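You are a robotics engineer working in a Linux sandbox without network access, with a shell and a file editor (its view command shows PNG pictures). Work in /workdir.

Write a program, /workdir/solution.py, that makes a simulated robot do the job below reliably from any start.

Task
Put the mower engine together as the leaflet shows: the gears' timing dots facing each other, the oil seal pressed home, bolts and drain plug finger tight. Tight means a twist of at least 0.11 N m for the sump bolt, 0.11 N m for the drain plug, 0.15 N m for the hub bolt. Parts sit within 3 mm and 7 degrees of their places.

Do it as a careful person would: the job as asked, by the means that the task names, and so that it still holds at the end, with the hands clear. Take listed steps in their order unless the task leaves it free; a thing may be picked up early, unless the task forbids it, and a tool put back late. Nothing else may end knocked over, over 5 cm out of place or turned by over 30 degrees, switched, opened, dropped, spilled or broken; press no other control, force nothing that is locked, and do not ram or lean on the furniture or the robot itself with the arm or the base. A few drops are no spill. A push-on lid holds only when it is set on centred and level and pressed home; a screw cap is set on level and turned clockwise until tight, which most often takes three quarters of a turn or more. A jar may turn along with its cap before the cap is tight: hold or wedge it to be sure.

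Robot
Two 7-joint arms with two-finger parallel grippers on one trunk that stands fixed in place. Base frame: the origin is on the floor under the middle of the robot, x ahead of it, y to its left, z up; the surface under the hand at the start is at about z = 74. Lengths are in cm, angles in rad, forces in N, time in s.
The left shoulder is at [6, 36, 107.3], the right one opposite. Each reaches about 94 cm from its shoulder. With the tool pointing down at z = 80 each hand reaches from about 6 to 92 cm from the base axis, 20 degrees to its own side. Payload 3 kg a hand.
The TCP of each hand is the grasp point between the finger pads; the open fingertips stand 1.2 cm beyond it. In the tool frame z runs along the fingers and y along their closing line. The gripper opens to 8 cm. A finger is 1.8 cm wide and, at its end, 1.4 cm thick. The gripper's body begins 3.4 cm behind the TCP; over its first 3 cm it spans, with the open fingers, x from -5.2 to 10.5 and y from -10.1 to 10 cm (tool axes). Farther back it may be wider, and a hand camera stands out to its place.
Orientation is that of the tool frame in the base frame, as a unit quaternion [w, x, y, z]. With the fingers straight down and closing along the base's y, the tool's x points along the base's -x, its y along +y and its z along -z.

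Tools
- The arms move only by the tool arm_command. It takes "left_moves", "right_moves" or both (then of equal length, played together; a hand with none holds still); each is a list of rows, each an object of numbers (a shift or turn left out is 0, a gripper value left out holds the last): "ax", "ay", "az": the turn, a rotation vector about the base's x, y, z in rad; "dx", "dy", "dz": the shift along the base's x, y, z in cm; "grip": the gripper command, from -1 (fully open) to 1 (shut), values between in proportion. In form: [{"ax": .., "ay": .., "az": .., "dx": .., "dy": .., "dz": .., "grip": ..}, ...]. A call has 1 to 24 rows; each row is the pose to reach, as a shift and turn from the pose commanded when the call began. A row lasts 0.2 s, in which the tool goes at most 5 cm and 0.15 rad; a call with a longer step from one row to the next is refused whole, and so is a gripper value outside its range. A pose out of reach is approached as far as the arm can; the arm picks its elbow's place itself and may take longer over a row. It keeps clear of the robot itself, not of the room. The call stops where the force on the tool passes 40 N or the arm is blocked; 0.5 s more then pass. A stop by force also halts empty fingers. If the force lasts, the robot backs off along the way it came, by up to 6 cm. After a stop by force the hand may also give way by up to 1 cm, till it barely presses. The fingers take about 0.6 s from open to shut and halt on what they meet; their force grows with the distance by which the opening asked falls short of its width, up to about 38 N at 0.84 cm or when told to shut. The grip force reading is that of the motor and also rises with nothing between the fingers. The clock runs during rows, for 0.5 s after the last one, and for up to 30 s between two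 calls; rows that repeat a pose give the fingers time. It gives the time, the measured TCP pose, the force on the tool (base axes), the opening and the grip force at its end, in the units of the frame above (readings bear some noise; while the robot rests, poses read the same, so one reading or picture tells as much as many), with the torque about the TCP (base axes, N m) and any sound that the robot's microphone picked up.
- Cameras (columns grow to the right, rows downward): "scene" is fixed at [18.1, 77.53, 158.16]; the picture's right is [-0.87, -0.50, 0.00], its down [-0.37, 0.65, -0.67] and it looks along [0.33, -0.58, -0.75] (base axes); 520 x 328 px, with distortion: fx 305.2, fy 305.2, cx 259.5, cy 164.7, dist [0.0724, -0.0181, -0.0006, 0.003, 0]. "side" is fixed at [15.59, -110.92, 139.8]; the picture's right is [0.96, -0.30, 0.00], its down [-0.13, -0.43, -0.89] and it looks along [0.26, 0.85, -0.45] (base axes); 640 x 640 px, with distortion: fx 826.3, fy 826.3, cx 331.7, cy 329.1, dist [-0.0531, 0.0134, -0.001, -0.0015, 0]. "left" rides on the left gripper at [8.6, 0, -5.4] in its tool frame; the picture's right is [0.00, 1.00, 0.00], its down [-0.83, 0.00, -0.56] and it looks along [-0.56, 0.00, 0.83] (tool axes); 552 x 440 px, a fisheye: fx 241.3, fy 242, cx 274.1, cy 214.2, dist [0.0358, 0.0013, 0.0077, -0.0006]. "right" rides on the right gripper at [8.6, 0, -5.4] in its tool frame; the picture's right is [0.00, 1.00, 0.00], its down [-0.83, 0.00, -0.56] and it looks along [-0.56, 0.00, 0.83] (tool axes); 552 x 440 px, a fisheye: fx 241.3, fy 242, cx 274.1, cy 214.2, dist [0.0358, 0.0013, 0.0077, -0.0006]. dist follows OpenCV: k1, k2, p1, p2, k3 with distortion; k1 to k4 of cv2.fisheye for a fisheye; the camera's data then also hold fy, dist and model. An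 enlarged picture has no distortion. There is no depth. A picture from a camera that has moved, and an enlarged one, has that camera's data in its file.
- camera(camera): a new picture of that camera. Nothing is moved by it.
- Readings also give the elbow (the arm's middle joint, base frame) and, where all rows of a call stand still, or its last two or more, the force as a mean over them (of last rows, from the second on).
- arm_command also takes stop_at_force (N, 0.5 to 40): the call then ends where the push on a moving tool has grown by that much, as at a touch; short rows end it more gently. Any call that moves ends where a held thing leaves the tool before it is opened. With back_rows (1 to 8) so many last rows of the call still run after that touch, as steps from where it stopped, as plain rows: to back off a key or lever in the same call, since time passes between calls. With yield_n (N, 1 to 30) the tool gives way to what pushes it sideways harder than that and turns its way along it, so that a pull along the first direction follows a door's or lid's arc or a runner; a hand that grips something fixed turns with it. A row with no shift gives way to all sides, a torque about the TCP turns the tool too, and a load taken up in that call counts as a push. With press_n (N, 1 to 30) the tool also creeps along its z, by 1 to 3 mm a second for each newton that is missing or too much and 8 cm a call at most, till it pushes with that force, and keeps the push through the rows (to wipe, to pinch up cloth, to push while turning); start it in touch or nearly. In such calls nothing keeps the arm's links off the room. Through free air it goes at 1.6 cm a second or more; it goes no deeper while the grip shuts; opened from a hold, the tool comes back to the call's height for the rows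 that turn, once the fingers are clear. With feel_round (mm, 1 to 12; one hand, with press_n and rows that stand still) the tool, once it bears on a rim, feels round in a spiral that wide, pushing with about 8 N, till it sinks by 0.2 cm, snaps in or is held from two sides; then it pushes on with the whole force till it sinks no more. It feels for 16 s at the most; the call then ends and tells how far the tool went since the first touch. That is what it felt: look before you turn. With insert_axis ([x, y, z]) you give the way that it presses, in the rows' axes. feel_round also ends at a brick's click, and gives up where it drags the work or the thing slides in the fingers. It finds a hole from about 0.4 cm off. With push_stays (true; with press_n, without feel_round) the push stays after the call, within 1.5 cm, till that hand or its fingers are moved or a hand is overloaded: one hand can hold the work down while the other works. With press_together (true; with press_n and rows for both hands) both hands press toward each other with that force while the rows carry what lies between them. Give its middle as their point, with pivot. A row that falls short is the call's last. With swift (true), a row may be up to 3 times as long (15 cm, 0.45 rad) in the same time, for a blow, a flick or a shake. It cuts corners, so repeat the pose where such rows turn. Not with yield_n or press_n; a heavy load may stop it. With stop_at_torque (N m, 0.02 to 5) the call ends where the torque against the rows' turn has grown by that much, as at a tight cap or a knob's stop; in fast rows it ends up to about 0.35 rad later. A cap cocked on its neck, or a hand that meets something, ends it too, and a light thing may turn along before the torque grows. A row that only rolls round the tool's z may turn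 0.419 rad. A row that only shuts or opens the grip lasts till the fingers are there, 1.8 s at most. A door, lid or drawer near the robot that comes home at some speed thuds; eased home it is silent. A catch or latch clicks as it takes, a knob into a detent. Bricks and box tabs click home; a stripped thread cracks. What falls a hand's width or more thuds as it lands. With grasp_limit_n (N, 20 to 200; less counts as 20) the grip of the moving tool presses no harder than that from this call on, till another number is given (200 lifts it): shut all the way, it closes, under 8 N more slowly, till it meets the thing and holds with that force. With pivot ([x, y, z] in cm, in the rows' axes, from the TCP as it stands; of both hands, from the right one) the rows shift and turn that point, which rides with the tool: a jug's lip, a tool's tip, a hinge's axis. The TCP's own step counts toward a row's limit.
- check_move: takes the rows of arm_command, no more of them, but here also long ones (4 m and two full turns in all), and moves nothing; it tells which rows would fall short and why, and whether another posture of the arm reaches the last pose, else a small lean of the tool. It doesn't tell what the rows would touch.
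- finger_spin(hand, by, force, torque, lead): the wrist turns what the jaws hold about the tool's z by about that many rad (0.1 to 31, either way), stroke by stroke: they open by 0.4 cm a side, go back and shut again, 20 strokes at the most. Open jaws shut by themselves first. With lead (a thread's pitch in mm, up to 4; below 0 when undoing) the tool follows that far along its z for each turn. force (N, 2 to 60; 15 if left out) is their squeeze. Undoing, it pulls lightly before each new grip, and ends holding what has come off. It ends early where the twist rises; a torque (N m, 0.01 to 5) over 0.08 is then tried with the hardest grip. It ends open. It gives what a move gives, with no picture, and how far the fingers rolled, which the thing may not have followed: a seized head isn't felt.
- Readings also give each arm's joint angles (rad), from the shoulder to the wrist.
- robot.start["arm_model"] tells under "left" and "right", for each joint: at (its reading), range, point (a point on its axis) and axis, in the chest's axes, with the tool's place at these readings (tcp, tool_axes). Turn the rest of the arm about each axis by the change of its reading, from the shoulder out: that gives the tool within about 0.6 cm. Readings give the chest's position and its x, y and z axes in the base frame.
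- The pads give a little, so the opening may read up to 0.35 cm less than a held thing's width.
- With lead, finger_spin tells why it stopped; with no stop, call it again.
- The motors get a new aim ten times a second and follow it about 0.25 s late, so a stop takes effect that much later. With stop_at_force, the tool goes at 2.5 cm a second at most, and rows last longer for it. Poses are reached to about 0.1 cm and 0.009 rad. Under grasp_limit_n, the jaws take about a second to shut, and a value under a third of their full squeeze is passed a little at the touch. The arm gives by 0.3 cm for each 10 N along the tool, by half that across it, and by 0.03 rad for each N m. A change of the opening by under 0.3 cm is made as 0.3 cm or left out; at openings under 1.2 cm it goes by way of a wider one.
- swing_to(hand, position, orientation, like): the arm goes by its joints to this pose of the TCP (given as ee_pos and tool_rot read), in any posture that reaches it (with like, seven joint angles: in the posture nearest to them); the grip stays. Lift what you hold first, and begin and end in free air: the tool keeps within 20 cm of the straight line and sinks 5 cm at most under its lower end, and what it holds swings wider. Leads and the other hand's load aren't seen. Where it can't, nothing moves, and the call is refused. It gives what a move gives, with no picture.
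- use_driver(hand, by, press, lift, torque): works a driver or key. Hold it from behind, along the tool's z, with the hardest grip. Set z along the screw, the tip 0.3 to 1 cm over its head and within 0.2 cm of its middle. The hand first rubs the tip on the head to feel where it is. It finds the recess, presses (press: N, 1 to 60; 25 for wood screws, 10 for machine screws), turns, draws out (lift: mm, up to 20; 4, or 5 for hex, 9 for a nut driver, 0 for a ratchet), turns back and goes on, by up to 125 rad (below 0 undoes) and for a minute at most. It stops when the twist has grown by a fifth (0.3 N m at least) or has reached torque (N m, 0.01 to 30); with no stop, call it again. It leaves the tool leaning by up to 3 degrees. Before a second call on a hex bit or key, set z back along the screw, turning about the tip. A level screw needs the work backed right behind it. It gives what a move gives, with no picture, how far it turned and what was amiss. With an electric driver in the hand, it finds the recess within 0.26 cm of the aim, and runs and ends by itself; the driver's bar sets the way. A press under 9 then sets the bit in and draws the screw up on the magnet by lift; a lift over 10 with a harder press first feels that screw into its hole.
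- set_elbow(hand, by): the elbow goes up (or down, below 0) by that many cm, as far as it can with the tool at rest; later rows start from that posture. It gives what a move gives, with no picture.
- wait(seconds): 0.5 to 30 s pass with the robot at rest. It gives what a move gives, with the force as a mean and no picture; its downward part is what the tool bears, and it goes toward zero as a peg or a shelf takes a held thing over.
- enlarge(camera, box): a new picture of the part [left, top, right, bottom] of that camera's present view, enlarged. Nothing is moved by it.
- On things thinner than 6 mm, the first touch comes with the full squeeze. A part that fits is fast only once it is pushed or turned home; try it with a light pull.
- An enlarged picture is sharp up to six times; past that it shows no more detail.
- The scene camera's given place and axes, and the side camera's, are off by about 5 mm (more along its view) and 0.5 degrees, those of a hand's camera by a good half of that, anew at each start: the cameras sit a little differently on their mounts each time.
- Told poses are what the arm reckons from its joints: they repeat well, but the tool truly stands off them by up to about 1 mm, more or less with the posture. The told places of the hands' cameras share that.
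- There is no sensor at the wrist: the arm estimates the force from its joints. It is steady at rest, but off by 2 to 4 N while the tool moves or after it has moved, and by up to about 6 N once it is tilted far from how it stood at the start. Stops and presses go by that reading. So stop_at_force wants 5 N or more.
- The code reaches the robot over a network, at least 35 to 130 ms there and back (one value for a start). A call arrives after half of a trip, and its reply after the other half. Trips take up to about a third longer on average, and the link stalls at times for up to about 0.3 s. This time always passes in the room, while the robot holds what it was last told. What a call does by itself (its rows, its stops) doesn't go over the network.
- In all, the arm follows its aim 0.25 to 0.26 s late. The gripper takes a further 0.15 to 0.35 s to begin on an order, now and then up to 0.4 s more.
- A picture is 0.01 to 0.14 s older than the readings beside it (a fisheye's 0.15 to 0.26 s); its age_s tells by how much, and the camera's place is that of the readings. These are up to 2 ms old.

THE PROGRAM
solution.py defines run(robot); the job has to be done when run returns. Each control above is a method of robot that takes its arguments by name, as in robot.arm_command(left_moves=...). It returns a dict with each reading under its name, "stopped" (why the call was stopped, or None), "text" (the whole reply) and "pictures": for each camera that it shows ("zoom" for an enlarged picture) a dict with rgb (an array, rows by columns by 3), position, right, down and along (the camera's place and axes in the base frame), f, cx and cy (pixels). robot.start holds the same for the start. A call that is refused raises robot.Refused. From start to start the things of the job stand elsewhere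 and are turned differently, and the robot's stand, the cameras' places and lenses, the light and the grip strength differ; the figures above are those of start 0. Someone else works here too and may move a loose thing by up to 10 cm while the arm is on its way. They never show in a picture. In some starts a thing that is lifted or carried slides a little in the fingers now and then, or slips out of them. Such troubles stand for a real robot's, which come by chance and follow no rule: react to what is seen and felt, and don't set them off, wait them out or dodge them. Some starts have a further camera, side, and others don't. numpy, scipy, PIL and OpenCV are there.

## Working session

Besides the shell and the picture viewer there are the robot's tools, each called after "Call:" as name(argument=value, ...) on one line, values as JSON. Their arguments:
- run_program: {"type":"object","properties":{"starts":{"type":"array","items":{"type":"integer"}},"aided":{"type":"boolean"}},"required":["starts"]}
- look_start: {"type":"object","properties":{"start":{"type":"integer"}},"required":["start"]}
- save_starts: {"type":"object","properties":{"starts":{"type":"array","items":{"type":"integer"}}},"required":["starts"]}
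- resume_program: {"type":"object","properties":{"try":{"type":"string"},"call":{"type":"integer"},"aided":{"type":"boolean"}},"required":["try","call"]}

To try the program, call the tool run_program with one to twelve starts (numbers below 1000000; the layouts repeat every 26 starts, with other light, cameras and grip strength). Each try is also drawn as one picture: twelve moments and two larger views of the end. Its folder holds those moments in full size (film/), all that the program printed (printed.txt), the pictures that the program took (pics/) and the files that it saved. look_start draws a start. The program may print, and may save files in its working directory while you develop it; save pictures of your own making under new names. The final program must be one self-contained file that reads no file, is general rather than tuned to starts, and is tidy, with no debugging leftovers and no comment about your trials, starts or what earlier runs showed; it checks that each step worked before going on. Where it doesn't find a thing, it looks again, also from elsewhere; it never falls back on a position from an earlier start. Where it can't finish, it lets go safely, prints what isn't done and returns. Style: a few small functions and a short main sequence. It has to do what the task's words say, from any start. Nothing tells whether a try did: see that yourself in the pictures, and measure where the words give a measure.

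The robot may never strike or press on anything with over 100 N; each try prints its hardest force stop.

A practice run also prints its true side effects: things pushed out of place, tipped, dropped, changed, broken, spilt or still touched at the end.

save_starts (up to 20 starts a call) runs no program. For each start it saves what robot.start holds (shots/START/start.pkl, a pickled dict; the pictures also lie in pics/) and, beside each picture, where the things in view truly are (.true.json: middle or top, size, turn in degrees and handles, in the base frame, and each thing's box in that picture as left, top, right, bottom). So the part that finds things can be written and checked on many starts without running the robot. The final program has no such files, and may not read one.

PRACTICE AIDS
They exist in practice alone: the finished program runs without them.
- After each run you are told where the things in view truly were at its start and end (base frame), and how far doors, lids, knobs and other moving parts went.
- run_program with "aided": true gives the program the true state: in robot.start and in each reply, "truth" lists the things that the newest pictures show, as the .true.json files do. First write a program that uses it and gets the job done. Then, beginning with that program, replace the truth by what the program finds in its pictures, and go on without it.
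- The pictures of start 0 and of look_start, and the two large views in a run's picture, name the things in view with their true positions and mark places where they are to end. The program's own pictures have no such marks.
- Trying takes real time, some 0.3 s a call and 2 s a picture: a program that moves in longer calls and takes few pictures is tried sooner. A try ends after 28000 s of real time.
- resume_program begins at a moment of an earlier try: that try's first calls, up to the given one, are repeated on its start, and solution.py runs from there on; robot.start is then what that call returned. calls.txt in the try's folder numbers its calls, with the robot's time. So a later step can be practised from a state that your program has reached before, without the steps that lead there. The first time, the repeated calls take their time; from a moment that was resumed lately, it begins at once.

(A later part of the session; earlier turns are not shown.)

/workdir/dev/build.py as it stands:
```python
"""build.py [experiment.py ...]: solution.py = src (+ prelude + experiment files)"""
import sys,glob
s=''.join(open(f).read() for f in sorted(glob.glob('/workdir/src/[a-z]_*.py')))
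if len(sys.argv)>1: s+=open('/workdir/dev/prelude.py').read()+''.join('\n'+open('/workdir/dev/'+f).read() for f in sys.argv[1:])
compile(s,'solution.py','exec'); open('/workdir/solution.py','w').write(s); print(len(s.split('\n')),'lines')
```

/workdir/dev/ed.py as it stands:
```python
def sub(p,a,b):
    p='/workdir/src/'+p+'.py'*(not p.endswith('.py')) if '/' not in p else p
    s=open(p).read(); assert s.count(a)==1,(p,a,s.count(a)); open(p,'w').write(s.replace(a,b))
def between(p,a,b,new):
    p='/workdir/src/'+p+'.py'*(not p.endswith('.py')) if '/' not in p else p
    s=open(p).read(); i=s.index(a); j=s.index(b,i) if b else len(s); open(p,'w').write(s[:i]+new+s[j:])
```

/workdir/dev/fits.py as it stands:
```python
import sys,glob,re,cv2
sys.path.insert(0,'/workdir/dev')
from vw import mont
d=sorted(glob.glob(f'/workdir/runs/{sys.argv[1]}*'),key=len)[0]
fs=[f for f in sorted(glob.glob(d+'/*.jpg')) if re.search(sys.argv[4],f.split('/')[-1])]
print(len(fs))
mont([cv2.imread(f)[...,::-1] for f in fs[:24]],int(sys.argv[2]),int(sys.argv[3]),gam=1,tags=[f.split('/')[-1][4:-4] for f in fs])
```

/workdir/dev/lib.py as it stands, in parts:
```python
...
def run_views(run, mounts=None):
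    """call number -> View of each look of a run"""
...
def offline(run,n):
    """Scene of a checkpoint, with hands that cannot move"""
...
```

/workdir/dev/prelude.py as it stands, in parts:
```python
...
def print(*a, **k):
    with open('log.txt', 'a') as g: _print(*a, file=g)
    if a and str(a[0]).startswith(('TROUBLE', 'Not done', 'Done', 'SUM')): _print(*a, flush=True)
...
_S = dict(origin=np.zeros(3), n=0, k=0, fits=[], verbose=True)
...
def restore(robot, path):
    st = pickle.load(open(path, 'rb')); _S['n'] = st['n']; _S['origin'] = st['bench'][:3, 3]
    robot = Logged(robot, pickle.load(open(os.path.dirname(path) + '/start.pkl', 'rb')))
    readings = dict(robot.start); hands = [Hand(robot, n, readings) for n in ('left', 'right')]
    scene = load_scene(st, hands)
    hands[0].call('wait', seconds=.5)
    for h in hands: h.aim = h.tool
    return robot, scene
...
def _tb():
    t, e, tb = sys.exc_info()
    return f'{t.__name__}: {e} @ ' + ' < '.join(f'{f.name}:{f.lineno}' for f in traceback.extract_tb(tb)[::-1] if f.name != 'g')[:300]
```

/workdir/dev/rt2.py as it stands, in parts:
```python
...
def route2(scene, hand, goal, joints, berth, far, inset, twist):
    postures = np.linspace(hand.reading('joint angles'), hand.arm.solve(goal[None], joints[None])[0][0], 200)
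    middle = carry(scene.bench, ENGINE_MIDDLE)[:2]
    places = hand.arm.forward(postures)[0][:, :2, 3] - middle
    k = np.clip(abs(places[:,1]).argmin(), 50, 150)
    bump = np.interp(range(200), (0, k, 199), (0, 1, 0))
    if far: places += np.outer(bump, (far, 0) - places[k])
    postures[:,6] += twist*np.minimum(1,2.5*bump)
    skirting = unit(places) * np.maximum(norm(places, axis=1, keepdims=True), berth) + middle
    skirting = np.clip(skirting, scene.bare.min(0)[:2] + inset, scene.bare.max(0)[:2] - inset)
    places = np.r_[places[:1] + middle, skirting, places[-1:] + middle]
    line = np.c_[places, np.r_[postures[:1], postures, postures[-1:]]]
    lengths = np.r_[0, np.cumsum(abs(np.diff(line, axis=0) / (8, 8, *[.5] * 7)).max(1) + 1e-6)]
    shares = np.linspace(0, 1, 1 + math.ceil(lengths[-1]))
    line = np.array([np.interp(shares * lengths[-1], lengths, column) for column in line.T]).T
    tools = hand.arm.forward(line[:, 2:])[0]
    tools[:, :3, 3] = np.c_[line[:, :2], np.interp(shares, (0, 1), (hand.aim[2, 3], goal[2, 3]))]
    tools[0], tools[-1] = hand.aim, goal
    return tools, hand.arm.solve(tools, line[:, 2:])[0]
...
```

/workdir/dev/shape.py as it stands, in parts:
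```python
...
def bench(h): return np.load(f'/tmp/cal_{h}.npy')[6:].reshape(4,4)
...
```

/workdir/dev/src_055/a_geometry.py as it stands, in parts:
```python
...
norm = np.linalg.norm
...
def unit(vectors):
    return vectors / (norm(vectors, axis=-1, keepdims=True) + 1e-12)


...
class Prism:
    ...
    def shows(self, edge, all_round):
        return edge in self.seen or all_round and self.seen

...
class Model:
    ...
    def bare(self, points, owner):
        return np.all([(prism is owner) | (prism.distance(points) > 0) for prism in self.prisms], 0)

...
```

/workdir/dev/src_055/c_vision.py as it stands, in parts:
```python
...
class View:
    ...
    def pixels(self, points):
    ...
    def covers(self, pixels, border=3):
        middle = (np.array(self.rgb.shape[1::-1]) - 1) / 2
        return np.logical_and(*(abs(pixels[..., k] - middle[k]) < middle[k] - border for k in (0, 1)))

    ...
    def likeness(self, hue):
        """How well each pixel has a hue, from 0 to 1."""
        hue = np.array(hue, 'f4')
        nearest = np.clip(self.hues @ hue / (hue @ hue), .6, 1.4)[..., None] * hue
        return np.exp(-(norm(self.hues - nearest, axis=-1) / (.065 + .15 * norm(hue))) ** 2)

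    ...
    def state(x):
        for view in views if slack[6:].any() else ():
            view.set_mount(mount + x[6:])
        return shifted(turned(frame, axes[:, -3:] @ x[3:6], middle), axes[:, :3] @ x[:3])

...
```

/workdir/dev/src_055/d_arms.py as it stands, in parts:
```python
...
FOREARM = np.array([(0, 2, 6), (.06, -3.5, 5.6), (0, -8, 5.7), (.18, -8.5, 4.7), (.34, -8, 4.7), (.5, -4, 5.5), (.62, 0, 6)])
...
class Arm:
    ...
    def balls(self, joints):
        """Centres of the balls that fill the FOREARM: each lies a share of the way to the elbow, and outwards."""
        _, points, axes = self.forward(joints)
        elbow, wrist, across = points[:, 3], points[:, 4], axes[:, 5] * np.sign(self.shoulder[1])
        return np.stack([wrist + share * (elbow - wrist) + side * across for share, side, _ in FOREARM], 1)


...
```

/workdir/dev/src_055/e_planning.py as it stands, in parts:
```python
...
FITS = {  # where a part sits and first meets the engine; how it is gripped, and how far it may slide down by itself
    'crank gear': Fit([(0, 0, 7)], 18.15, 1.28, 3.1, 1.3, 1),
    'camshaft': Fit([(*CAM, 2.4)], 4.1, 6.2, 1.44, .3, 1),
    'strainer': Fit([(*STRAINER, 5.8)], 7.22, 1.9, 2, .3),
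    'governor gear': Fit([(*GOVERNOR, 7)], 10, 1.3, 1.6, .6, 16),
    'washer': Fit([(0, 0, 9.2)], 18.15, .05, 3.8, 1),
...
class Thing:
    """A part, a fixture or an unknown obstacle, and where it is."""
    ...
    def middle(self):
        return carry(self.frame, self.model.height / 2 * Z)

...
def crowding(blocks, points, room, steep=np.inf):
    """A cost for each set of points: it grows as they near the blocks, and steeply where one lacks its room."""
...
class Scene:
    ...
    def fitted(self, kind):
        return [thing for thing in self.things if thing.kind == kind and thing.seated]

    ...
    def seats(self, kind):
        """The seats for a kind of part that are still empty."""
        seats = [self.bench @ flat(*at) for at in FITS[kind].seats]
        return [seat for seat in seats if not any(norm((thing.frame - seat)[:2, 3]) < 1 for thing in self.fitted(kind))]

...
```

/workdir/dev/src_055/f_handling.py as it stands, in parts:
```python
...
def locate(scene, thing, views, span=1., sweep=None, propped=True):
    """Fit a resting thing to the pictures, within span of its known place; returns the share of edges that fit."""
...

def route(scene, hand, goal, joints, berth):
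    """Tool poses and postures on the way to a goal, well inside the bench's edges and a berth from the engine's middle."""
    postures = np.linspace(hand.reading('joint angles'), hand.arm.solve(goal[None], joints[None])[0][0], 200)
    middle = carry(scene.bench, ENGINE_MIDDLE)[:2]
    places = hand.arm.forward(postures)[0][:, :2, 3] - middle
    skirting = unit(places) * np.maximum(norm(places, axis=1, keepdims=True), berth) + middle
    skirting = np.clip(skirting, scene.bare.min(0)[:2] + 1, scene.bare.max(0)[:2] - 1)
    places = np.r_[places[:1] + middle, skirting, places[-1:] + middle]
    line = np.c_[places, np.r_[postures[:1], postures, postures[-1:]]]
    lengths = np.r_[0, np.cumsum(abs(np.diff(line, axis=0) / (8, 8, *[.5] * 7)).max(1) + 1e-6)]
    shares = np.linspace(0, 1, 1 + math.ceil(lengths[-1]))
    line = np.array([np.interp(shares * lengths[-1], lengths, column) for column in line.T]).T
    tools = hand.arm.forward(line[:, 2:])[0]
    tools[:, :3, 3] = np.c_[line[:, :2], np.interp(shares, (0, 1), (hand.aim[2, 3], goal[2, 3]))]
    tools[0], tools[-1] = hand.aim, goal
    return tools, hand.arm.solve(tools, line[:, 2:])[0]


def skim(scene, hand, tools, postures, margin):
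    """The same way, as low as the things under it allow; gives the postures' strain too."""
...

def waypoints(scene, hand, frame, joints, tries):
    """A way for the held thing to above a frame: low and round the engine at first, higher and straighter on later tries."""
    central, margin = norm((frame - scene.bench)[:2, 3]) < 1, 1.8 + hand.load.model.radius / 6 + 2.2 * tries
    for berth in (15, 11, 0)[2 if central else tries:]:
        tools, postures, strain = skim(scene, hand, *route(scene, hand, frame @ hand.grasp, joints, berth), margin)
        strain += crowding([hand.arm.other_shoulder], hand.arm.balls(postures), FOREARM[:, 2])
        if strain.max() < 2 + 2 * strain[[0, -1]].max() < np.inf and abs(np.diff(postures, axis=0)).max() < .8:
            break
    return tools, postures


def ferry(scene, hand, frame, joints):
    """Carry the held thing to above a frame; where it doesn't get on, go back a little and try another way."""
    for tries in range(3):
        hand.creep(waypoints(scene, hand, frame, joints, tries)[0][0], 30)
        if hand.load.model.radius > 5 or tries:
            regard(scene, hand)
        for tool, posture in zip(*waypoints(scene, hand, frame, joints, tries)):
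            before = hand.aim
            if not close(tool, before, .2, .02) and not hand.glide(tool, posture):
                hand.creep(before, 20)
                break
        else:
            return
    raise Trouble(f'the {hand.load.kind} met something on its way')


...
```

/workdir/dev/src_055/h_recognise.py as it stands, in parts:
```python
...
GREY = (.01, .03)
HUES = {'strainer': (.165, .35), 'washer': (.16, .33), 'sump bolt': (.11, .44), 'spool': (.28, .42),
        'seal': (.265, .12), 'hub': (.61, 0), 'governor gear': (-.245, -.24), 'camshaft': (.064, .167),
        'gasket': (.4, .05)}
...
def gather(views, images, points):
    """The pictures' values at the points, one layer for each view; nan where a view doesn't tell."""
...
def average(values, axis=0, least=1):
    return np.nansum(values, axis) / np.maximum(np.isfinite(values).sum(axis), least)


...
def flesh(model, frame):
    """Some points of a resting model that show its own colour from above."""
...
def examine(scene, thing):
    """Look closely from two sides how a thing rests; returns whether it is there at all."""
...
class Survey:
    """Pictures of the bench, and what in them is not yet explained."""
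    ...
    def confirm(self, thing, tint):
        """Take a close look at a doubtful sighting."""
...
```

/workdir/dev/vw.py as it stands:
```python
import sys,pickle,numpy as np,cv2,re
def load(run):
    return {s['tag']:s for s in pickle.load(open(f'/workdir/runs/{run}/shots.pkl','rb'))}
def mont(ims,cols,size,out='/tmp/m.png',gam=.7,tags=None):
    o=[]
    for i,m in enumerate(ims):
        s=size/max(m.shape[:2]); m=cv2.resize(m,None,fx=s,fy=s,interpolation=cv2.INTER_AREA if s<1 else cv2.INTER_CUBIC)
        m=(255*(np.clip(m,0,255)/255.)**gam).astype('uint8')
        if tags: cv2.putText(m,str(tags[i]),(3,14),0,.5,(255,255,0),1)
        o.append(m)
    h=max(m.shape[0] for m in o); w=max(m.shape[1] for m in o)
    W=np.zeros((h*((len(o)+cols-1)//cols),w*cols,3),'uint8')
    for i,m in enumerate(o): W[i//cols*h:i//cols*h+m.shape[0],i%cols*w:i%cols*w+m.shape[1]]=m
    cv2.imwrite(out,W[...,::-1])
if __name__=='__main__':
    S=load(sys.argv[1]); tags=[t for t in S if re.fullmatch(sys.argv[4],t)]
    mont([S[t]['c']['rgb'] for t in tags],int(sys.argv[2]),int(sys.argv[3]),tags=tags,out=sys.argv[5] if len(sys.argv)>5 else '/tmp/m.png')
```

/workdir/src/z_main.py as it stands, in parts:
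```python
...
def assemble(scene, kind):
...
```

```bash
cd /workdir && cat src/c_vision.py; cat dev/prelude.py | head -120
```

```text
# --------------------------------------------------------------------------------------- vision

TOP_HUE = np.array([-.115, .098], 'f4')


class View:
    """One picture with its camera; mount is the correction of the camera's told place."""

    def __init__(self, picture, mount, screens=()):
        self.lens, self.rgb, self.screens = picture, picture.get('rgb'), list(screens)
        u, _, v = np.linalg.svd(np.c_[picture['right'], picture['down'], picture['along']])
        self.told = pose(picture['position'], u @ v)
        self.set_mount(mount)

    def set_mount(self, mount):
        self.mount = np.array(mount, float)
        self.frame = self.told @ pose(mount[:3], turn(mount[3:]))
        self.eye = self.frame[:3, 3]

    def pixels(self, points):
        x, y, z = np.moveaxis((points - self.eye) @ self.frame[:3, :3], -1, 0)
        if self.lens.get('model') == 'fisheye':
            off = np.hypot(x, y) + 1e-9
            angle = np.arctan2(off, z)
            gain = angle * np.polyval([*self.lens['dist'][::-1], 1], angle ** 2) / off
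        else:
            gain = 1 / np.maximum(z, .1)
        return np.stack([self.lens['f'] * gain * x + self.lens['cx'],
                         self.lens.get('fy', self.lens['f']) * gain * y + self.lens['cy']], -1)

    def scale(self, point):
        """Pixels per cm at a point."""
        return self.lens['f'] / max(2., (point - self.eye) @ self.frame[:3, 2])

    def covers(self, pixels, border=3):
        middle = (np.array(self.rgb.shape[1::-1]) - 1) / 2
        return np.logical_and(*(abs(pixels[..., k] - middle[k]) < middle[k] - border for k in (0, 1)))

    def sees(self, points, screens=()):
        clear = self.covers(self.pixels(points))
        for model, frame in (*self.screens, *screens):
            back = inv(frame)
            clear[clear] = ~model.hides(carry(back, points[clear]), carry(back, self.eye))
        return clear

    def tones(self):
        return cv2.GaussianBlur(np.sqrt(self.rgb.astype('f4') + 4), (0, 0), 1.1)

    def hues(self):
        """Log ratios of red to green and of green to blue, balanced on the green bench top."""
        hues = -np.diff(np.log(self.tones), axis=-1)
        green = (hues[..., 0] < -.05) & (hues[..., 1] > 0)
        return hues - (np.median(hues[green], 0) - TOP_HUE) if green.mean() > .1 else hues

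    @property
    def green(self):
        return (self.hues[..., 0] < -.06) & (self.hues[..., 1] > -.02)

    def likeness(self, hue):
        """How well each pixel has a hue, from 0 to 1."""
        hue = np.array(hue, 'f4')
        nearest = np.clip(self.hues @ hue / (hue @ hue), .6, 1.4)[..., None] * hue
        return np.exp(-(norm(self.hues - nearest, axis=-1) / (.065 + .15 * norm(hue))) ** 2)

    def outlined(self, screens, margin=.2):
        """Which pixels show the screens, or lie within a margin of them."""
        covered = np.zeros(self.rgb.shape[:2], 'u1')
        for model, frame in screens:
            for prism in model.prisms:
                rims = [carry(frame, np.r_[rim + prism.low * Z, rim + prism.high * Z] + margin * np.r_[out, out])
                        for rim, out in prism.outlines(1.)]
                rims = [rim[(rim - self.eye) @ self.frame[:3, 2] > 1] for rim in rims[:1 + (prism.high < 1)]]
                if min(map(len, rims)) > 2:
                    shapes = [cv2.convexHull(self.pixels(rim).round().astype('i4')) for rim in rims]
                    cv2.fillPoly(covered, shapes, 1)
        return covered > 0

    def reddened(self):
        """The same view with only its redness as tones."""
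        view = View(self.lens, self.mount, self.screens)
        view.tones = np.maximum(self.tones[..., :1] - self.tones[..., 1:2], -.3).repeat(3, -1)
        return view

    def sample(self, pixels):
        grid = pixels.astype('f4').reshape(len(pixels), -1, 2)
        return cv2.remap(self.tones, grid, None, cv2.INTER_LINEAR, borderMode=cv2.BORDER_REPLICATE).reshape(
            *pixels.shape[:-1], 3)

    def slope(self, across, down):
        return cv2.Sobel(self.tones, -1, across, down, scale=1 / 8)

    def grain(self):
        """The slope of the tones that noise alone gives."""
        return max(.02, float(np.percentile(norm(self.slope(1, 0)[::3, ::3], axis=-1), 45)))

    def edge_maps(self):
        """How clearly each pixel lies on an edge, for eight directions of the edge's normal."""
        dx, dy = self.slope(1, 0), self.slope(0, 1)
        xx, xy, yy = ((a * b).sum(-1) for a, b in ((dx, dx), (dx, dy), (dy, dy)))
        across = [np.sqrt(np.maximum(0, xx * math.cos(a) ** 2 + xy * math.sin(2 * a) + yy * math.sin(a) ** 2))
                  for a in np.arange(8) * math.pi / 8]
        excess = np.stack([across[k] - 1.5 * across[k - 4] for k in range(8)], -1) - 1.5 * self.grain
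        return (255 * np.tanh(np.maximum(excess, 0) / (.05 + 2 * self.grain))).astype('u1')

    def model_edges(self, model, frame, screens):
        """The visible edge points of a model and their normals in the picture."""
        edges = model.edges(carry(inv(frame), self.eye))
        edges = edges[self.sees(carry(frame, edges[:, :3]), screens)]
        points = carry(frame, edges[:, :3])
        along = self.pixels(carry(frame, edges[:, :3] + .01 * edges[:, 3:])) - self.pixels(points)
        return points, unit(along[:, ::-1] * [1, -1])

    def match(self, pixels, normals, reach):
        """For each pixel, how far along its normal the likeliest edge lies, and whether there is one."""
        steps = np.arange(-math.ceil(reach) - 2, math.ceil(reach) + 3.)
        profile = self.sample(pixels[:, None] + normals[:, None] * steps[:, None])
        slope, steps = norm(profile[:, 2:] - profile[:, :-2], axis=-1) / 2, steps[2:-2]
        before, here, after = slope[:, :-2], slope[:, 1:-1], slope[:, 2:]
        peak = (here >= before) & (here > after) & (here > .02 + 2.5 * self.grain)
        best = np.argmax(peak * np.sqrt(here) * np.exp(-1.2 * (steps / reach) ** 2), 1)
        rows = np.arange(len(pixels)), best
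        fraction = (before - after)[rows] / np.minimum(2 * (before - 2 * here + after)[rows], -1e-6)
        return steps[best] + np.clip(fraction, -.5, .5), peak[rows]


def search(model, views, frames, shifts, step, screens=()):
    """Edge scores of the model, for each of the frames under each of the shifts."""
    scores, counts = np.zeros((2, len(frames), len(shifts)))
    for view in views:
        width = 1 + 2 * int(.6 * step * view.scale(frames[0][:3, 3]))
        maps = cv2.dilate(view.edge_maps, cv2.getStructuringElement(cv2.MORPH_ELLIPSE, (width, width)))
        for k, frame in enumerate(frames):
            points, normals = view.model_edges(model, frame, screens)
            some = slice(None, None, 1 + len(points) // 160)
            pixels = view.pixels(points[some] + shifts[:, None])
            inside = view.covers(pixels)
            u, v = np.moveaxis((pixels + .5).astype(int) * inside[..., None], -1, 0)
            way = np.round(np.arctan2(normals[some, 1], normals[some, 0]) * 8 / math.pi).astype(int) % 8
            scores[k] += (maps[v, u, way] * inside).sum(1) / 255
            counts[k] += inside.sum(1)
    return scores / np.maximum(counts, 1 + .6 * counts.max())


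def likeliest(model, views, frames, shifts, step, screens=(), pull=.05):
    """The best of the searched poses; pull is what a cm of shift costs."""
    scores = search(model, views, frames, shifts, step, screens) - pull * norm(shifts, axis=1)
    k, j = np.unravel_index(scores.argmax(), scores.shape)
    return shifted(frames[k], shifts[j])


def refine(model, views, frame, slack, reach=.3, screens=(), axes=np.eye(3), centre=(0, 0, 0)):
    """Fit a model's pose to the pictures' edges; returns the pose and the share of edges that fit.

    slack is the spread of shift along the first three of the axes, and of turn (about centre) round
    the last three. Six more numbers set the cameras' mount free as well.
    """
    slack = np.r_[slack, np.zeros(12 - len(slack))]
    free, mount, middle = np.flatnonzero(slack), views[0].mount, carry(frame, centre)

    def state(x):
        for view in views if slack[6:].any() else ():
            view.set_mount(mount + x[6:])
        return shifted(turned(frame, axes[:, -3:] @ x[3:6], middle), axes[:, :3] @ x[:3])

    x, share = np.zeros(12), 0.
    for spread in np.geomspace(reach, .05, 3 + int(reach / .1)).tolist() + [.05]:
        now, pairs, total = state(x), [], 0
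        for view in views:
            points, normals = view.model_edges(model, now, screens)
            total += len(points)
            if len(points):
                width, pixels = max(2., spread * view.scale(middle)), view.pixels(points)
                offset, found = view.match(pixels, normals, width)
                goals = (pixels * normals).sum(1) + offset
                pairs.append((view, carry(inv(now), points[found]), normals[found], goals[found], .3 * width))

        def misses(x):
            now = state(x)
            return np.concatenate([((view.pixels(carry(now, points)) * normals).sum(1) - goals) / sigma
                                   for view, points, normals, goals, sigma in pairs])

        if sum(len(pair[1]) for pair in pairs) < 12:
            return frame, 0.
        miss, prior = misses(x), x[free] / slack[free]
        rates = np.array([(misses(x + 1e-3 * slack * (np.arange(12) == k)) - miss) / 1e-3 for k in free]).T
        step = np.zeros(len(free))
        for _ in range(6):
            weighted = rates.T * .3 / (1 + (miss + rates @ step) ** 2) ** 1.5
            step = -np.linalg.solve(weighted @ rates + np.eye(len(free)), weighted @ miss + prior)
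        x[free] += step * slack[free]
        share = np.exp(-(miss + rates @ step) ** 2 / 8).sum() / total
    return state(x), share


# ===================================================================================== DEV ONLY
import pickle, time, os, sys, traceback
_print = print
def print(*a, **k):
    with open('log.txt', 'a') as g: _print(*a, file=g)
    if a and str(a[0]).startswith(('TROUBLE', 'Not done', 'Done', 'SUM')): _print(*a, flush=True)
np.set_printoptions(precision=3, suppress=True, linewidth=200)
def _show(T): return f'{T[:3,3]-_S["origin"]} yaw {np.degrees(heading(T[:3,0])):.1f} axis {T[:3,2]}'
_S = dict(origin=np.zeros(3), n=0, k=0, fits=[], verbose=True)
class Logged:
    def __init__(s, robot, start=None):
        s._r, s.Refused, s.start = robot, robot.Refused, start or robot.start
    def __getattr__(s, name):
        f = getattr(s._r, name)
        def call(**kw):
            w0 = time.time()
            try: r = f(**kw)
            except s.Refused as e:
                print('   REFUSED', name, {k: v for k, v in kw.items() if not k.endswith('moves')}, e); raise
            _S['n'] += 1; _S['last'] = r if 't' in r else _S.get('last', {})
            if name in ('enlarge', 'camera'):
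                if r.get('truth'):
                    with open('truth.pkl', 'ab') as g: pickle.dump((_S['n'], r['truth']), g)
                for p in r['pictures'].values(): p['call'] = _S['n']
                return r
            h = kw.get('hand') or ('left' if 'left_moves' in kw else 'right')
            notes = [l for l in r['text'].split('\n') if not l.startswith(('left_', 'right_', 't:', 'chest', 'stops so')) and 'joints allow' not in l]
            if name == 'check_move': print('   check', notes); return r
            if _S['verbose'] or notes:
                R = Rotation.from_quat(np.roll(r[h + '_tool_rot'], -1)).as_matrix()
                rows = kw.get(h + '_moves'); opt = {k: v for k, v in kw.items() if not k.endswith('moves') and k not in ('hand', 'position', 'orientation', 'like')}
                ask = '' if not rows else f'{len(rows)}x' + str([round(rows[-1].get(k, 0), 2) for k in ('dx', 'dy', 'dz', 'ax', 'ay', 'az')]) + (f' g{4-4*rows[-1]["grip"]:.1f}' if 'grip' in rows[-1] else '')
                jd = f' dq {np.abs(np.array(kw["like"])-r[h+"_joint angles"]).max():.2f} q {r[h+"_joint angles"]}' if 'like' in kw else ''
                print(f'   {_S["n"]} t{r["t"]:.0f} {name[:5]} {h[0]} {ask} {opt or ""} -> {np.round(np.array(r[h+"_ee_pos"])-_S["origin"],2).tolist()} side {np.degrees(heading(R[:,0])):.0f} tilt {np.degrees(np.arccos(min(1,-R[2,2]))):.1f} F{r[h+"_wrist_force"]} M{r[h+"_ft_torque"]} o{r[h+"_opening"]} g{r[h+"_grasp_force"]}{jd} w{time.time()-w0:.0f}', *[n[:260] for n in notes])
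            return r
        return call
def _name(model):
    return next((k for k, m in MODELS.items() if m is model), 'case' if model is CASE else 'other')
def _overlay(view, model, T, screens):
    im = np.ascontiguousarray((255 * (view.rgb / 255.) ** .7).astype('u1'))
    P, n = view.model_edges(model, T, screens)
    if len(P):
        px = view.pixels(P); sc = view.scale(T[:3, 3]); off, ok = view.match(px, n, max(2, .05 * sc))
        for u, o, f in zip(px, off, ok):
            cv2.circle(im, (int(u[0] * 16), int(u[1] * 16)), 14, (0, 255, 0) if f and abs(o) < max(1, .025 * sc) else (255, 0, 255), -1, cv2.LINE_AA, 4)
    return im
_refine = refine
def refine(model, views, frame, slack, reach=.3, screens=(), *a, **k):
    T, share = _refine(model, views, frame, slack, reach, screens, *a, **k)
    if _S.get('quiet'): return T, share
    _S['k'] += 1; tag = f'fit_{_S["n"]:04d}_{_S["k"]:03d}_{_name(model).replace(" ", "")}'
    print(f'  {tag} share {share:.2f} at {_show(T)} moved {T[:3,3]-frame[:3,3]} turned {np.degrees(rotation_between(frame,T))}')
    cv2.imwrite(tag + '.jpg', _overlay(views[-1], model, T, screens)[..., ::-1], [1, 85])
    return T, share
_look = Hand.look
def _logged_look(s, *a, **k):
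    v = _look(s, *a, **k)
    with open('views.pkl', 'ab') as f: pickle.dump(dict(call=_S['n'], hand=s.name, tool=s.tool, opening=s.opening, mount=s.mount.copy(), lens={k: x for k, x in v.lens.items() if k != 'rgb'}), f)
    return v
Hand.look = _logged_look
def truth(robot, *names):
    r = robot.camera(camera='scene')
    seen = {(t['name'], tuple(t['centre'])): t for t in (r.get('truth') or [])}
    print('  TRUTH', [(t['name'], np.round(np.array(t['centre']) - _S['origin'], 2).tolist(), t['yaw'] + 90, t['tilt']) for t in seen.values() if any(n in t['name'] for n in names)])
def checkpoint(scene, **extra):
    things = [(t.kind, t.frame, t.seated, None if t.kind != 'obstacle' else [(p.circles, p.low, p.high) for p in t.model.prisms]) for t in scene.things]
    pickle.dump(dict(n=_S['n'], bench=scene.bench, bare=scene.bare, things=things, mounts=[h.mount for h in scene.hands], fast=[t.fast for t in scene.things], task=scene.task, extra=extra), open(f'state_{_S["n"]:04d}.pkl', 'wb'))
    print('CHECKPOINT', _S['n'], extra)
def load_scene(st, hands):
    for h, m in zip(hands, st['mounts']): h.mount = m
    scene = Scene(hands); scene.place_engine(st['bench']); scene.bare = st.get('bare')
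    for kind, frame, seated, prisms in st['things'][2:]:
        t = Thing(kind, frame, LEAFLET if kind == 'leaflet' else prisms and Model([Prism(*p, seen='') for p in prisms])); t.seated = seated; scene.things.append(t)
    for t, f in zip(scene.things, st.get('fast', [])): t.fast = f
    return scene
def restore(robot, path):
    st = pickle.load(open(path, 'rb')); _S['n'] = st['n']; _S['origin'] = st['bench'][:3, 3]
    robot = Logged(robot, pickle.load(open(os.path.dirname(path) + '/start.pkl', 'rb')))
    readings = dict(robot.start); hands = [Hand(robot, n, readings) for n in ('left', 'right')]
    scene = load_scene(st, hands)
    hands[0].call('wait', seconds=.5)
    for h in hands: h.aim = h.tool
    return robot, scene
def _arg(a): return f'{a.kind}@{np.round(a.middle - _S["origin"], 1).tolist()}' + ('' if a.upright else f'/{np.degrees(tilt_of(a.frame)):.0f}') if isinstance(a, Thing) else a if isinstance(a, str) else f'{a.hand.name} cost {a.cost:.1f} w{a.width} o{a.opening} to {np.round(a.seat[:3,3]-_S["origin"],1).tolist()}/{np.degrees(tilt_of(a.seat)):.0f}' if isinstance(a, Plan) else f'{a:.2f}' if isinstance(a, float) else ''
def _trace(name, after=None):
    f = globals()[name]
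    def g(scene, *a, **k):
        print('>>', name, _S['n'], f't{_S.get("last", {}).get("t", 0):.0f}', *map(_arg, a)); r = f(scene, *a, **k)
        if after: after(scene, r, *a)
        return r
    globals()[name] = g
def _done(scene, r, *a):
    truth(scene.hands[0].robot, '' if not a else (a[0] if isinstance(a[0], str) else a[0].kind).split()[0]) if _S.get('aided') else 0
    checkpoint(scene, after=list(map(_arg, a)))
def _stock(scene, r, *a):
    print('STOCK', [_arg(t) for t in scene.things[2:] if not t.seated and t.kind != 'obstacle'], sum(t.kind == 'obstacle' for t in scene.things)); checkpoint(scene, after='stock')
_trace('install', _done); _trace('tighten', lambda scene, r, t: (setattr(t, 'fast', True), _done(scene, r, t))); _trace('press_seal', lambda scene, r, t: (setattr(t, 'fast', True), _done(scene, r, t))); _trace('take_stock', _stock)
_trace('gauge', lambda scene, r, hand, thing, *a: print(f'GAUGE {thing.kind} {r[0][2,3]-thing.place[2]:.2f} z {r[0][2,3]-scene.level:.2f} share {r[1]:.2f}'))
_trace('approach', lambda scene, r, *a: r or print('REPLAN'))
for _n in ('pick', 'insert', 'shift', 'nudge', 'set_down', 'push', 'withdraw', 'reseat_dowel'): _trace(_n)
_twist = Hand.twist
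def _tw(s, *a):
    r = _twist(s, *a); print(f'TWIST {r:.2f}'); return r
Hand.twist = _tw
_place = Scene.place_engine
def _p(s, b): _S['origin'] = b[:3, 3]; print('BENCH', b[:3, 3], np.degrees(heading(b[:3, 0]))); _place(s, b)
Scene.place_engine = _p
def _quietly(f):
    def g(*a, **k):
        q = _S.get('quiet'); _S['quiet'] = True
        try: return f(*a, **k)
        finally: _S['quiet'] = q
    return g
Survey.find = _quietly(Survey.find); calibrate = _quietly(calibrate); find_case = _quietly(find_case)
_halo = halo
def halo(*a):
    _S['halo'] = r = _halo(*a); return r
_confirm = Survey.confirm
```

```bash
cd /workdir && cat > dev/t_seat.py <<'EOF'
"""scores of empty and of filled seats in the re-surveys"""
from dry import *
part=int(sys.argv[1]); jobs=[]
for p in sorted(glob.glob('/workdir/runs/04[5-9]_start*/log.txt')+glob.glob('/workdir/runs/051_start*/log.txt')):
    run=p.split('/')[-2]; L=open(p).read()
    for m in list(re.finditer(r'>> take_stock (\d+).*?CHECKPOINT (\d+) \{\'after\': \'stock',L,re.S))[1:]: jobs.append((run,int(m[1]),int(m[2])))
byrun=collections.defaultdict(list)
for r,a,b in jobs: byrun[r].append((a,b))
for run in sorted(byrun)[part::2]:
    try: V=run_views(run)
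    except Exception as e: continue
    for a,b in byrun[run][:4]:
        scene=offline(run,b); task=state(run,b)['task']; vs=[v for c,v in V.items() if a<c<=b][:12]
        done=[k for k in FITS if scene.fitted(k)]
        cases=[(task,s,None) for s in scene.seats(task)]+[(t.kind,t.frame,t) for t in (scene.fitted(done[-1])[:1] if done else [])]
        if not scene.fitted('gasket') and task!='dowel': cases+=[('dowel',s,None) for s in scene.seats('dowel')]
        for kind,seat,t in cases:
            if t: scene.things.remove(t)
            thing=Thing(kind,seat); views=[v for v in vs if v.covers(v.pixels(thing.middle),10)]
            if views:
                share=locate(scene,thing,views,.6,.2,False); tints=[v.likeness(HUES.get(kind,GREY)) for v in views]
                tint=average(gather(views,tints,flesh(thing.model,thing.frame)),None,16); sh=[shows(scene,thing,v) for v in views]; sh=[s for s in sh if s is not None]
                print('ROW',kind.replace(' ','_'),'full' if t else 'empty',f'{share:.2f} {tint:.2f} {share*tint**.5:.2f}',sum(s>.7 for s in sh),len(sh),f'{norm(thing.place-seat[:3,3]):.2f}',run,b,flush=True)
            if t: scene.things.append(t)
    del V
EOF
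(T=400 dev/r dev/t_seat.py 0 > /tmp/c0.log 2>&1 &) ; T=400 dev/r dev/t_seat.py 1 > /tmp/c1.log 2>&1; sleep 5; cat /tmp/c0.log /tmp/c1.log | grep -v ^ROW | tail -5; python3 - <<'EOF'
import collections
d=collections.defaultdict(list)
for l in open('/tmp/c0.log').read().split('\n')+open('/tmp/c1.log').read().split('\n'):
    if l.startswith('ROW'):
        w=l.split(); d[w[1],w[2]].append((float(w[5]),int(w[6]),int(w[7])))
for k in sorted(d):
    v=sorted(d[k]); v=v if len(v)<12 else v[:3]+v[3:-6:6]+v[-6:]
    print(k,len(d[k]),' '.join(f'{a:.2f}({b}/{c})' for a,b,c in v))
EOF
```

```text
('crank_gear', 'empty') 1 0.23(0/6)
('dowel', 'empty') 5 0.32(0/6) 0.37(3/5) 0.38(2/6) 0.39(2/6) 0.40(2/6)
('dowel', 'full') 6 0.59(6/6) 0.62(5/5) 0.62(6/6) 0.67(5/5) 0.67(5/5) 0.68(7/7)
('drain_plug', 'full') 2 0.62(6/6) 0.72(6/6)
('gasket', 'empty') 5 0.41(6/7) 0.54(7/7) 0.59(8/8) 0.60(8/8) 0.61(6/6)
('hub', 'empty') 1 0.01(0/5)
('pulley', 'full') 1 0.80(5/5)
('seal', 'empty') 2 0.23(5/5) 0.23(5/5)
('spool', 'empty') 1 0.03(5/6)
('sump_bolt', 'empty') 2 0.07(0/4) 0.08(0/4)
('sump_bolt', 'full') 1 0.54(6/6)
('washer', 'full') 1 0.68(6/6)
```

```bash
cd /workdir && cat dev/z1.py; sed -n 120,150p dev/prelude.py; cat dev/ed.py; df -h /workdir | tail -1; grep -n "CHECKPOINT" runs/051_start57/log.txt | sed -n 7,12p | cut -c1-100; grep -m1 BENCH runs/051_start*/log.txt
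```

```text
def run(robot):
    robot, scene = restore(robot, '/workdir/runs/051_start52/state_0322.pkl')
    try:
        scene.task = 'gasket'
        g = scene.loose('gasket')[0]; g.frame = scene.seats('gasket')[0]
        inspect(scene, scene.hands[1], g, 2.2)
    except Exception: print('TROUBLE', _tb())
    print('SUM', _S['n'], [l.strip() for l in open('log.txt') if l.startswith(('Trouble', 'GAUGE'))])
_confirm = Survey.confirm
def _c(s, thing, *a):
    _S['quiet'] = False; r = _confirm(s, thing, *a); _S['quiet'] = True; print('CONFIRM', _arg(thing) + 'L' * thing.lying, r, f'halo {_S.get("halo", 0):.2f}'); return r
Survey.confirm = _c
_identify = _quietly(identify)
def identify(scene, thing, views):
    lead = _arg(thing); r = _identify(scene, thing, views); _S['k'] += 1
    print('EXAMINE', _S['n'], lead, '->', _arg(thing), f'score {r:.2f} halo {_S["halo"]:.2f}', 'buried' * bool(buried(scene, thing)))
    for j, v in enumerate(views): cv2.imwrite(f'fit_{_S["n"]:04d}_{_S["k"]:03d}{j}_id{thing.kind.replace(" ", "")}.jpg', _overlay(v, thing.model, thing.frame, scene.screens(thing))[..., ::-1], [1, 85])
    return r
_leads = Survey.leads
def _l(s, kind):
    r = _leads(s, kind); print('LEADS', kind, 'trail', np.round(s.scene.trail - _S['origin'], 1), [np.round(p - _S['origin']).astype(int).tolist() for p in r[:8]]); return r
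Survey.leads = _l
_withdraw = withdraw
def withdraw(scene):
    _withdraw(scene)
    if _S.get('aided') and scene.task: truth(scene.hands[0].robot, scene.task.split()[0])
_run = run
def begin(robot):
    pickle.dump({k: v for k, v in robot.start.items()} | {'pictures': {k: v for k, v in robot.start['pictures'].items() if k in ('left', 'right')}}, open('start.pkl', 'wb'))
    _S['aided'] = bool(robot.start.get('truth'))
    return Logged(robot)
def run(robot):
    try: _run(begin(robot))
    except Exception: print('TROUBLE crash', _tb())
    print('SUM', f't{_S["last"]["t"]:.0f}', _S['n'], 'calls', f'cpu {time.process_time():.0f}', [l.strip()[9:] for l in open('log.txt') if l.startswith('Trouble')])
def _tb():
    t, e, tb = sys.exc_info()
    return f'{t.__name__}: {e} @ ' + ' < '.join(f'{f.name}:{f.lineno}' for f in traceback.extract_tb(tb)[::-1] if f.name != 'g')[:300]
def sub(p,a,b):
    p='/workdir/src/'+p+'.py'*(not p.endswith('.py')) if '/' not in p else p
    s=open(p).read(); assert s.count(a)==1,(p,a,s.count(a)); open(p,'w').write(s.replace(a,b))
def between(p,a,b,new):
    p='/workdir/src/'+p+'.py'*(not p.endswith('.py')) if '/' not in p else p
    s=open(p).read(); i=s.index(a); j=s.index(b,i) if b else len(s); open(p,'w').write(s[:i]+new+s[j:])
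/dev/vda        252G  4.4G   77G   6% /
351:CHECKPOINT 294 {'after': ['washer']}
464:CHECKPOINT 394 {'after': ['spool']}
519:CHECKPOINT 440 {'after': ['dowel']}
571:CHECKPOINT 497 {'after': 'stock'}
631:CHECKPOINT 547 {'after': ['dowel']}
667:CHECKPOINT 575 {'after': ['gasket']}
runs/051_start52/log.txt:BENCH [53.287  2.604 73.788] -0.38124483427998096
runs/051_start53/log.txt:BENCH [ 53.147 -17.282  73.643] -0.021350547024535163
runs/051_start55/log.txt:BENCH [58.118 17.578 73.382] -0.0017235748264738705
runs/051_start57/log.txt:BENCH [48.16  17.694 73.828] 0.24870847934202361
runs/051_start64/log.txt:BENCH [62.862  2.831 73.201] -0.4240391408200187
runs/051_start66/log.txt:BENCH [ 53.102 -17.614  73.875] 0.044642024341618715
runs/051_start85/log.txt:BENCH [68.217 -7.157 73.516] 0.1094110583129409
```

```bash
cd /workdir && dev/e <<'EOF'
from ed import *
sub('f_handling','''def route(scene, hand, goal, joints, berth):
    """Tool poses and postures on the way to a goal, well inside the bench's edges and a berth from the engine's middle."""
''','''def route(scene, hand, goal, joints, berth, behind):
    """Tool poses and postures on the way to a goal: inside the bench's edges, a berth from the engine, perhaps behind it."""
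''')
sub('f_handling','''    skirting = unit(places) *''','''    abreast = np.clip(abs(places[:, 1]).argmin(), 50, 150)
    places += np.outer(np.interp(range(200), (0, abreast, 199), (0, behind, 0)), (berth + 3, 0) - places[abreast])
    skirting = unit(places) *''')
between('f_handling','def waypoints(','def ferry(','''def hazard(scene, way):
    """How readily a thing that slips on a way would be lost; from high up it may bounce over the near edge of the bench."""
    places = way[0][:, :3, 3] - (scene.bare[:, 0].min() - 7, 0, scene.level)
    inland, _, height = (places[1:] + places[:-1]).T
    return norm(np.diff(places, axis=0), axis=1) @ (.04 + np.exp(-3 * inland / height))


def waypoints(scene, hand, frame, joints, tries):
    """A way for the held thing to above a frame: low and round the engine at first, higher and straighter on later tries."""
    central, margin = norm((frame - scene.bench)[:2, 3]) < 1, 1.8 + hand.load.model.radius / 6 + 2.2 * tries
    for berth in (15, 11, 0)[2 if central else tries:]:
        ways = [skim(scene, hand, *route(scene, hand, frame @ hand.grasp, joints, berth, behind), margin)
                for behind in range(1 + (berth == 15))]
        for tools, postures, strain in sorted(ways, key=functools.partial(hazard, scene)):
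            strain += crowding([hand.arm.other_shoulder], hand.arm.balls(postures), FOREARM[:, 2])
            if strain.max() < 2 + 2 * strain[[0, -1]].max() < np.inf and abs(np.diff(postures, axis=0)).max() < .8:
                return tools, postures
    return tools, postures


''')
EOF
dev/r dev/rt.py 12
```

```text
crank gear     [ 0.19  2.86  0.73  0.93 27.23]
camshaft       [ 0.11  1.85  0.6   0.7  25.61]
strainer       [ 0.38  0.87  0.39  0.48 20.02]
governor gear  [ 0.36  1.43  0.7   0.76 28.85]
washer         [ 0.75  2.52  0.66  0.78 21.43]
spool          [ 0.39  1.06  0.58  0.71 27.72]
dowel          [ 0.55  0.28  1.37  1.61 59.29]
gasket         [ 0.3   2.68  0.7   0.97 23.19]
cover          [ 0.63  3.07  0.76  0.99 25.02]
sump bolt      [ 1.49  0.32  1.3   1.64 56.89]
drain plug     [ 0.58  0.51  1.05  1.33 43.94]
seal           [ 0.5   0.87  0.75  0.71 19.86]
pulley         [ 0.15  0.8   0.7   0.95 27.34]
hub            [ 0.28  1.04  0.87  0.83 22.78]
hub bolt       [0.15 0.36 0.31 0.26 6.98]
all [  6.8   20.52  11.48  13.66 436.17] 0.19s each
2.55 89 10 sump bolt [-16.  -3.   2.] [-8. -5. 16.] [-16.  -3.  14.]
2.55 182 22 sump bolt [-19. -11.   2.] [ 5.  9. 16.] [-18. -11.  10.]
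2.43 106 64 seal [-17.   7.   2.] [-1.  0. 21.] [-16.   7.  15.]
2.35 156 44 hub [-16.   1.   4.] [-0.  0. 23.] [-16.   1.  16.]
2.29 91 10 seal [-18.   5.   2.] [-0. -0. 21.] [-17.   5.  14.]
2.26 216 53 sump bolt [ -7. -43.   1.] [-7.  8. 16.] [-12.  -0.  21.]
2.19 72 8 sump bolt [  0. -43.   1.] [-7.  8. 16.] [-12.  -4.  20.]
1.94 120 66 sump bolt [-15.   1.   2.] [ 5.  9. 16.] [-15.   1.  14.]
1.84 134 42 sump bolt [-17. -16.   1.] [ 4.  8. 20.] [-11. -15.  16.]
1.82 56 32 sump bolt [-15.  -8.   2.] [-8. -5. 16.] [-15.  -8.  14.]
1.64 335 43 dowel [-16. -16.   2.] [-1. 12. 11.] [-11.  -6.  15.]
1.61 373 21 sump bolt [-16.   3.   2.] [ 5.  9. 16.] [-15.   3.  14.]
```

```bash
cd /workdir && cat > dev/z1.py <<'EOF'
def run(robot):
    robot, scene = restore(robot, '/workdir/runs/051_start57/state_0394.pkl')
    try:
        scene.task = 'dowel'
        class S: pass
        sv = S(); sv.scene = scene
        for scene.setbacks in (1, 3, 4):
            for seat in scene.seats('dowel'):
                examine(scene, Thing('dowel', seat))
                Survey.confirm(sv, Thing('dowel', seat), .5)
        scene.setbacks = 0
        assemble(scene, 'dowel')
        for d in scene.fitted('dowel'):
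            scene.things.remove(d)
            for scene.setbacks in (1, 4):
                examine(scene, Thing('dowel', d.frame))
            scene.things.append(d)
    except Exception: print('TROUBLE', _tb())
    print('SUM', _S['n'], [l.strip() for l in open('log.txt') if l.startswith(('Trouble'))])
EOF
python3 dev/build.py z1.py
```

```text
2575 lines
```

Call:
resume_program(try="051_start57", call=394)

```text
start 57: the program ran to its end; ended at 1408 s after 305 calls; force stops 0; side effects: none; picture: runs/057_start57/film.png
truly, at the start (base frame, cm): crank gear middle [33.6, 24.1, 75.1], turned -131.0 degrees; camshaft middle [80.2, 57.2, 78.0], turned -166.0 degrees; governor gear middle [62.4, 29.1, 75.1], turned 36.0 degrees; governor spool middle [61.0, 20.9, 74.7], turned 114.0 degrees; oil strainer middle [39.3, 2.5, 75.5], turned 130.0 degrees; thrust washer middle [34.5, -3.5, 75.5], turned -90.0 degrees; dowel pin middle [33.8, 4.5, 75.2], turned -98.0 degrees; dowel pin middle [30.4, -6.9, 75.2], turned -27.0 degrees; sump gasket middle [56.1, -8.8, 75.3], turned -90.0 degrees; sump cover middle [42.7, 46.0, 76.6], turned -86.0 degrees; drive pulley middle [59.6, 42.6, 74.9], turned 36.0 degrees; drive hub middle [69.2, 40.4, 75.6], turned 82.0 degrees; oil seal middle [68.9, 12.3, 74.4], turned -170.0 degrees; sump bolt middle [67.8, 8.7, 74.7], turned -70.0 degrees; sump bolt middle [60.3, 7.0, 74.6], turned -151.0 degrees; sump bolt middle [36.6, -25.6, 74.7], turned 115.0 degrees
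truly, at the end (base frame, cm): crank gear middle [48.0, 17.8, 82.1], turned -91.0 degrees; camshaft middle [48.0, 23.2, 80.4], turned -89.0 degrees; governor gear middle [43.0, 21.8, 82.1], turned -162.0 degrees; governor spool middle [42.9, 21.9, 83.8], turned -136.0 degrees; oil strainer middle [42.6, 15.4, 81.3], turned 160.0 degrees; thrust washer middle [48.0, 17.8, 83.3], turned 137.0 degrees; dowel pin middle [46.0, 11.5, 82.0], turned -83.0 degrees; dowel pin middle [47.1, 28.9, 82.0], turned 45.0 degrees; sump gasket middle [56.1, -8.8, 75.3], turned -90.0 degrees; sump cover middle [42.7, 46.0, 76.6], turned -86.0 degrees; drive pulley middle [59.6, 42.6, 74.9], turned 36.0 degrees; drive hub middle [69.2, 40.4, 75.6], turned 82.0 degrees; oil seal middle [68.9, 12.3, 74.4], turned -170.0 degrees; sump bolt middle [67.8, 8.7, 74.7], turned -70.0 degrees; sump bolt middle [60.3, 7.0, 74.6], turned -151.0 degrees; sump bolt middle [36.6, -25.6, 74.7], turned 115.0 degrees
SUM 699 ['Trouble: the dowel slipped out.']
```

```bash
cd /workdir && cp dev/solution_055.py solution.py; grep "EXAMINE\|CONFIRM\|Trouble\|LEADS\|GAUGE" runs/057_start57/log.txt | cut -c1-170; grep -n ">> insert" runs/057_start57/log.txt | cut -c1-100; awk '/>> insert/{n++} n==3' runs/057_start57/log.txt | grep -- '->' | head -14 | sed 's/.* t\([0-9]*\) .*-> \(\[[^]]*\] side [-0-9]*\).*/\1 \2/'
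```

```text
EXAMINE 403 dowel@[-1.9, -6.3, 8.0] -> dowel@[2.7, -3.9, 1.1]/90 score 0.72 halo 0.00 buried
CONFIRM dowel@[-1.7, -6.8, 8.0] False halo 0.00
EXAMINE 415 dowel@[-0.9, 11.1, 8.0] -> dowel@[0.7, 10.2, 6.4]/33 score 0.92 halo 0.01 buried
CONFIRM dowel@[-1.1, 10.6, 8.0] False halo 0.01
EXAMINE 427 dowel@[-1.9, -6.3, 8.0] -> dowel@[-1.5, -5.6, 1.1]/90 score 0.69 halo 0.00 buried
CONFIRM dowel@[-2.4, -6.6, 8.0] False halo 0.00
EXAMINE 439 dowel@[-0.9, 11.1, 8.0] -> dowel@[-0.8, 10.8, 7.2]/14 score 0.49 halo 0.02 
CONFIRM dowel@[-1.1, 10.6, 8.0] False halo 0.01
EXAMINE 451 dowel@[-1.9, -6.3, 8.0] -> dowel@[-1.3, -6.3, 1.8] score 0.80 halo 0.00 
CONFIRM dowel@[-1.4, -6.4, 8.0] False halo 0.00
EXAMINE 464 dowel@[-0.9, 11.1, 8.0] -> dowel@[0.1, 9.6, 1.1]/90 score 0.80 halo 0.00 buried
CONFIRM dowel@[-1.3, 10.8, 8.0] False halo 0.02
GAUGE dowel 0.59 z 7.39 share 0.84
GAUGE dowel -0.37 z 7.02 share 0.77
Trouble: the dowel slipped out.
EXAMINE 569 dowel@[-13.4, 64.3, 1.2] -> dowel@[-12.1, 64.6, 0.5]/90 score 0.09 halo 0.52 
EXAMINE 577 dowel@[14.7, 64.4, 1.2] -> dowel@[14.6, 64.5, 1.4] score 0.32 halo 0.35 
EXAMINE 585 dowel@[-12.7, 63.5, 1.2] -> dowel@[-12.3, 64.1, 0.5]/90 score 0.19 halo 0.33 
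EXAMINE 594 dowel@[-9.7, -24.0, 0.5]/90 -> dowel@[-9.7, -24.1, 0.6]/90 score 0.80 halo 0.04 
EXAMINE 633 dowel@[18.0, -41.9, 1.2] -> dowel@[18.1, -42.0, 1.2] score 0.71 halo 0.03 
GAUGE dowel -0.02 z 6.78 share 0.79
EXAMINE 675 dowel@[-1.9, -6.3, 8.0] -> dowel@[-1.9, -6.3, 8.1] score 0.86 halo 0.00 
EXAMINE 683 dowel@[-1.9, -6.3, 8.0] -> dowel@[4.4, -4.5, 1.1]/90 score 0.68 halo 0.00 
EXAMINE 691 dowel@[-0.9, 11.1, 8.0] -> dowel@[1.0, 10.7, 5.4]/30 score 0.84 halo 0.01 
EXAMINE 699 dowel@[-0.9, 11.1, 8.0] -> dowel@[-0.9, 11.0, 8.0] score 0.77 halo 0.01 
SUM 699 ['Trouble: the dowel slipped out.']
94:>> insert 480 t960 left cost 2.0 w1 o1.9 to [-1.9, -6.3, 6.8]/0
136:>> insert 524 t1038 left cost 2.1 w1 o1.9 to [-0.9, 11.1, 6.8]/0
248:>> insert 645 t1301 right cost 2.4 w1 o1.9 to [-0.9, 11.1, 6.8]/0
1303 [18.12, -42.05, 6.09] side -167
1308 [19.05, -34.58, 6.02] side -152
1312 [18.9, -26.83, 6.11] side -137
1316 [17.58, -19.12, 6.45] side -123
1322 [15.04, -11.45, 16.58] side -108
1326 [11.32, -3.7, 16.62] side -93
1330 [9.8, 3.95, 16.58] side -78
1335 [4.86, 11.28, 16.63] side -68
1339 [-0.93, 10.97, 12.8] side -60
1340 [-0.87, 10.98, 11.51] side -60
1342 [-0.85, 11.09, 11.09] side -60
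1344 [-0.88, 11.11, 10.68] side -60
1345 [-0.88, 11.1, 10.66] side -60
1348 [-0.95, 11.04, 9.53] side -59
```

```bash
cd /workdir && python3 dev/fits.py 057_start57 6 280 '0(403|415|439|451|683|691)_.*iddowel'; for r in runs/0[45]*_start*; do n=$(grep -c EXAMINE $r/log.txt 2>/dev/null); [ "${n:-0}" -gt 0 ] && [ -d $r/pics ] && echo -n "${r#runs/}:$n:$(ls $r/pics | wc -l) "; done; cat dev/t_id2.py
```

```text
12
051_start52:8:856 051_start53:1:582 051_start55:1:610 051_start57:4:630 051_start64:1:564 051_start66:2:608 051_start85:9:720 057_start57:15:152 from dry import *
run='048_start43'; V=run_views(run)
for st,n,lead in ((873,903,(2.4,-9.3,1.3)),(985,1007,(3.5,-9.2,1.3)),(1110,1132,(2.5,-9.4,1.3)),(1173,1195,(2.6,-9.8,1.2))):
    scene=offline(run,st); t=min(scene.loose('sump bolt'),key=lambda t:norm(t.middle-scene.bench[:3,3]-lead))
    t.frame=shifted(t.frame,scene.bench[:3,3]+lead-t.middle)
    cs=[c for c in V if c<=n][-2:]; t0=time.time()
    s=identify(scene,t,[V[c] for c in cs]); print(n,cs,f'{s:.2f}',t.middle-scene.bench[:3,3],np.degrees(tilt_of(t.frame)),buried(scene,t),f'{time.time()-t0:.0f}s')
```

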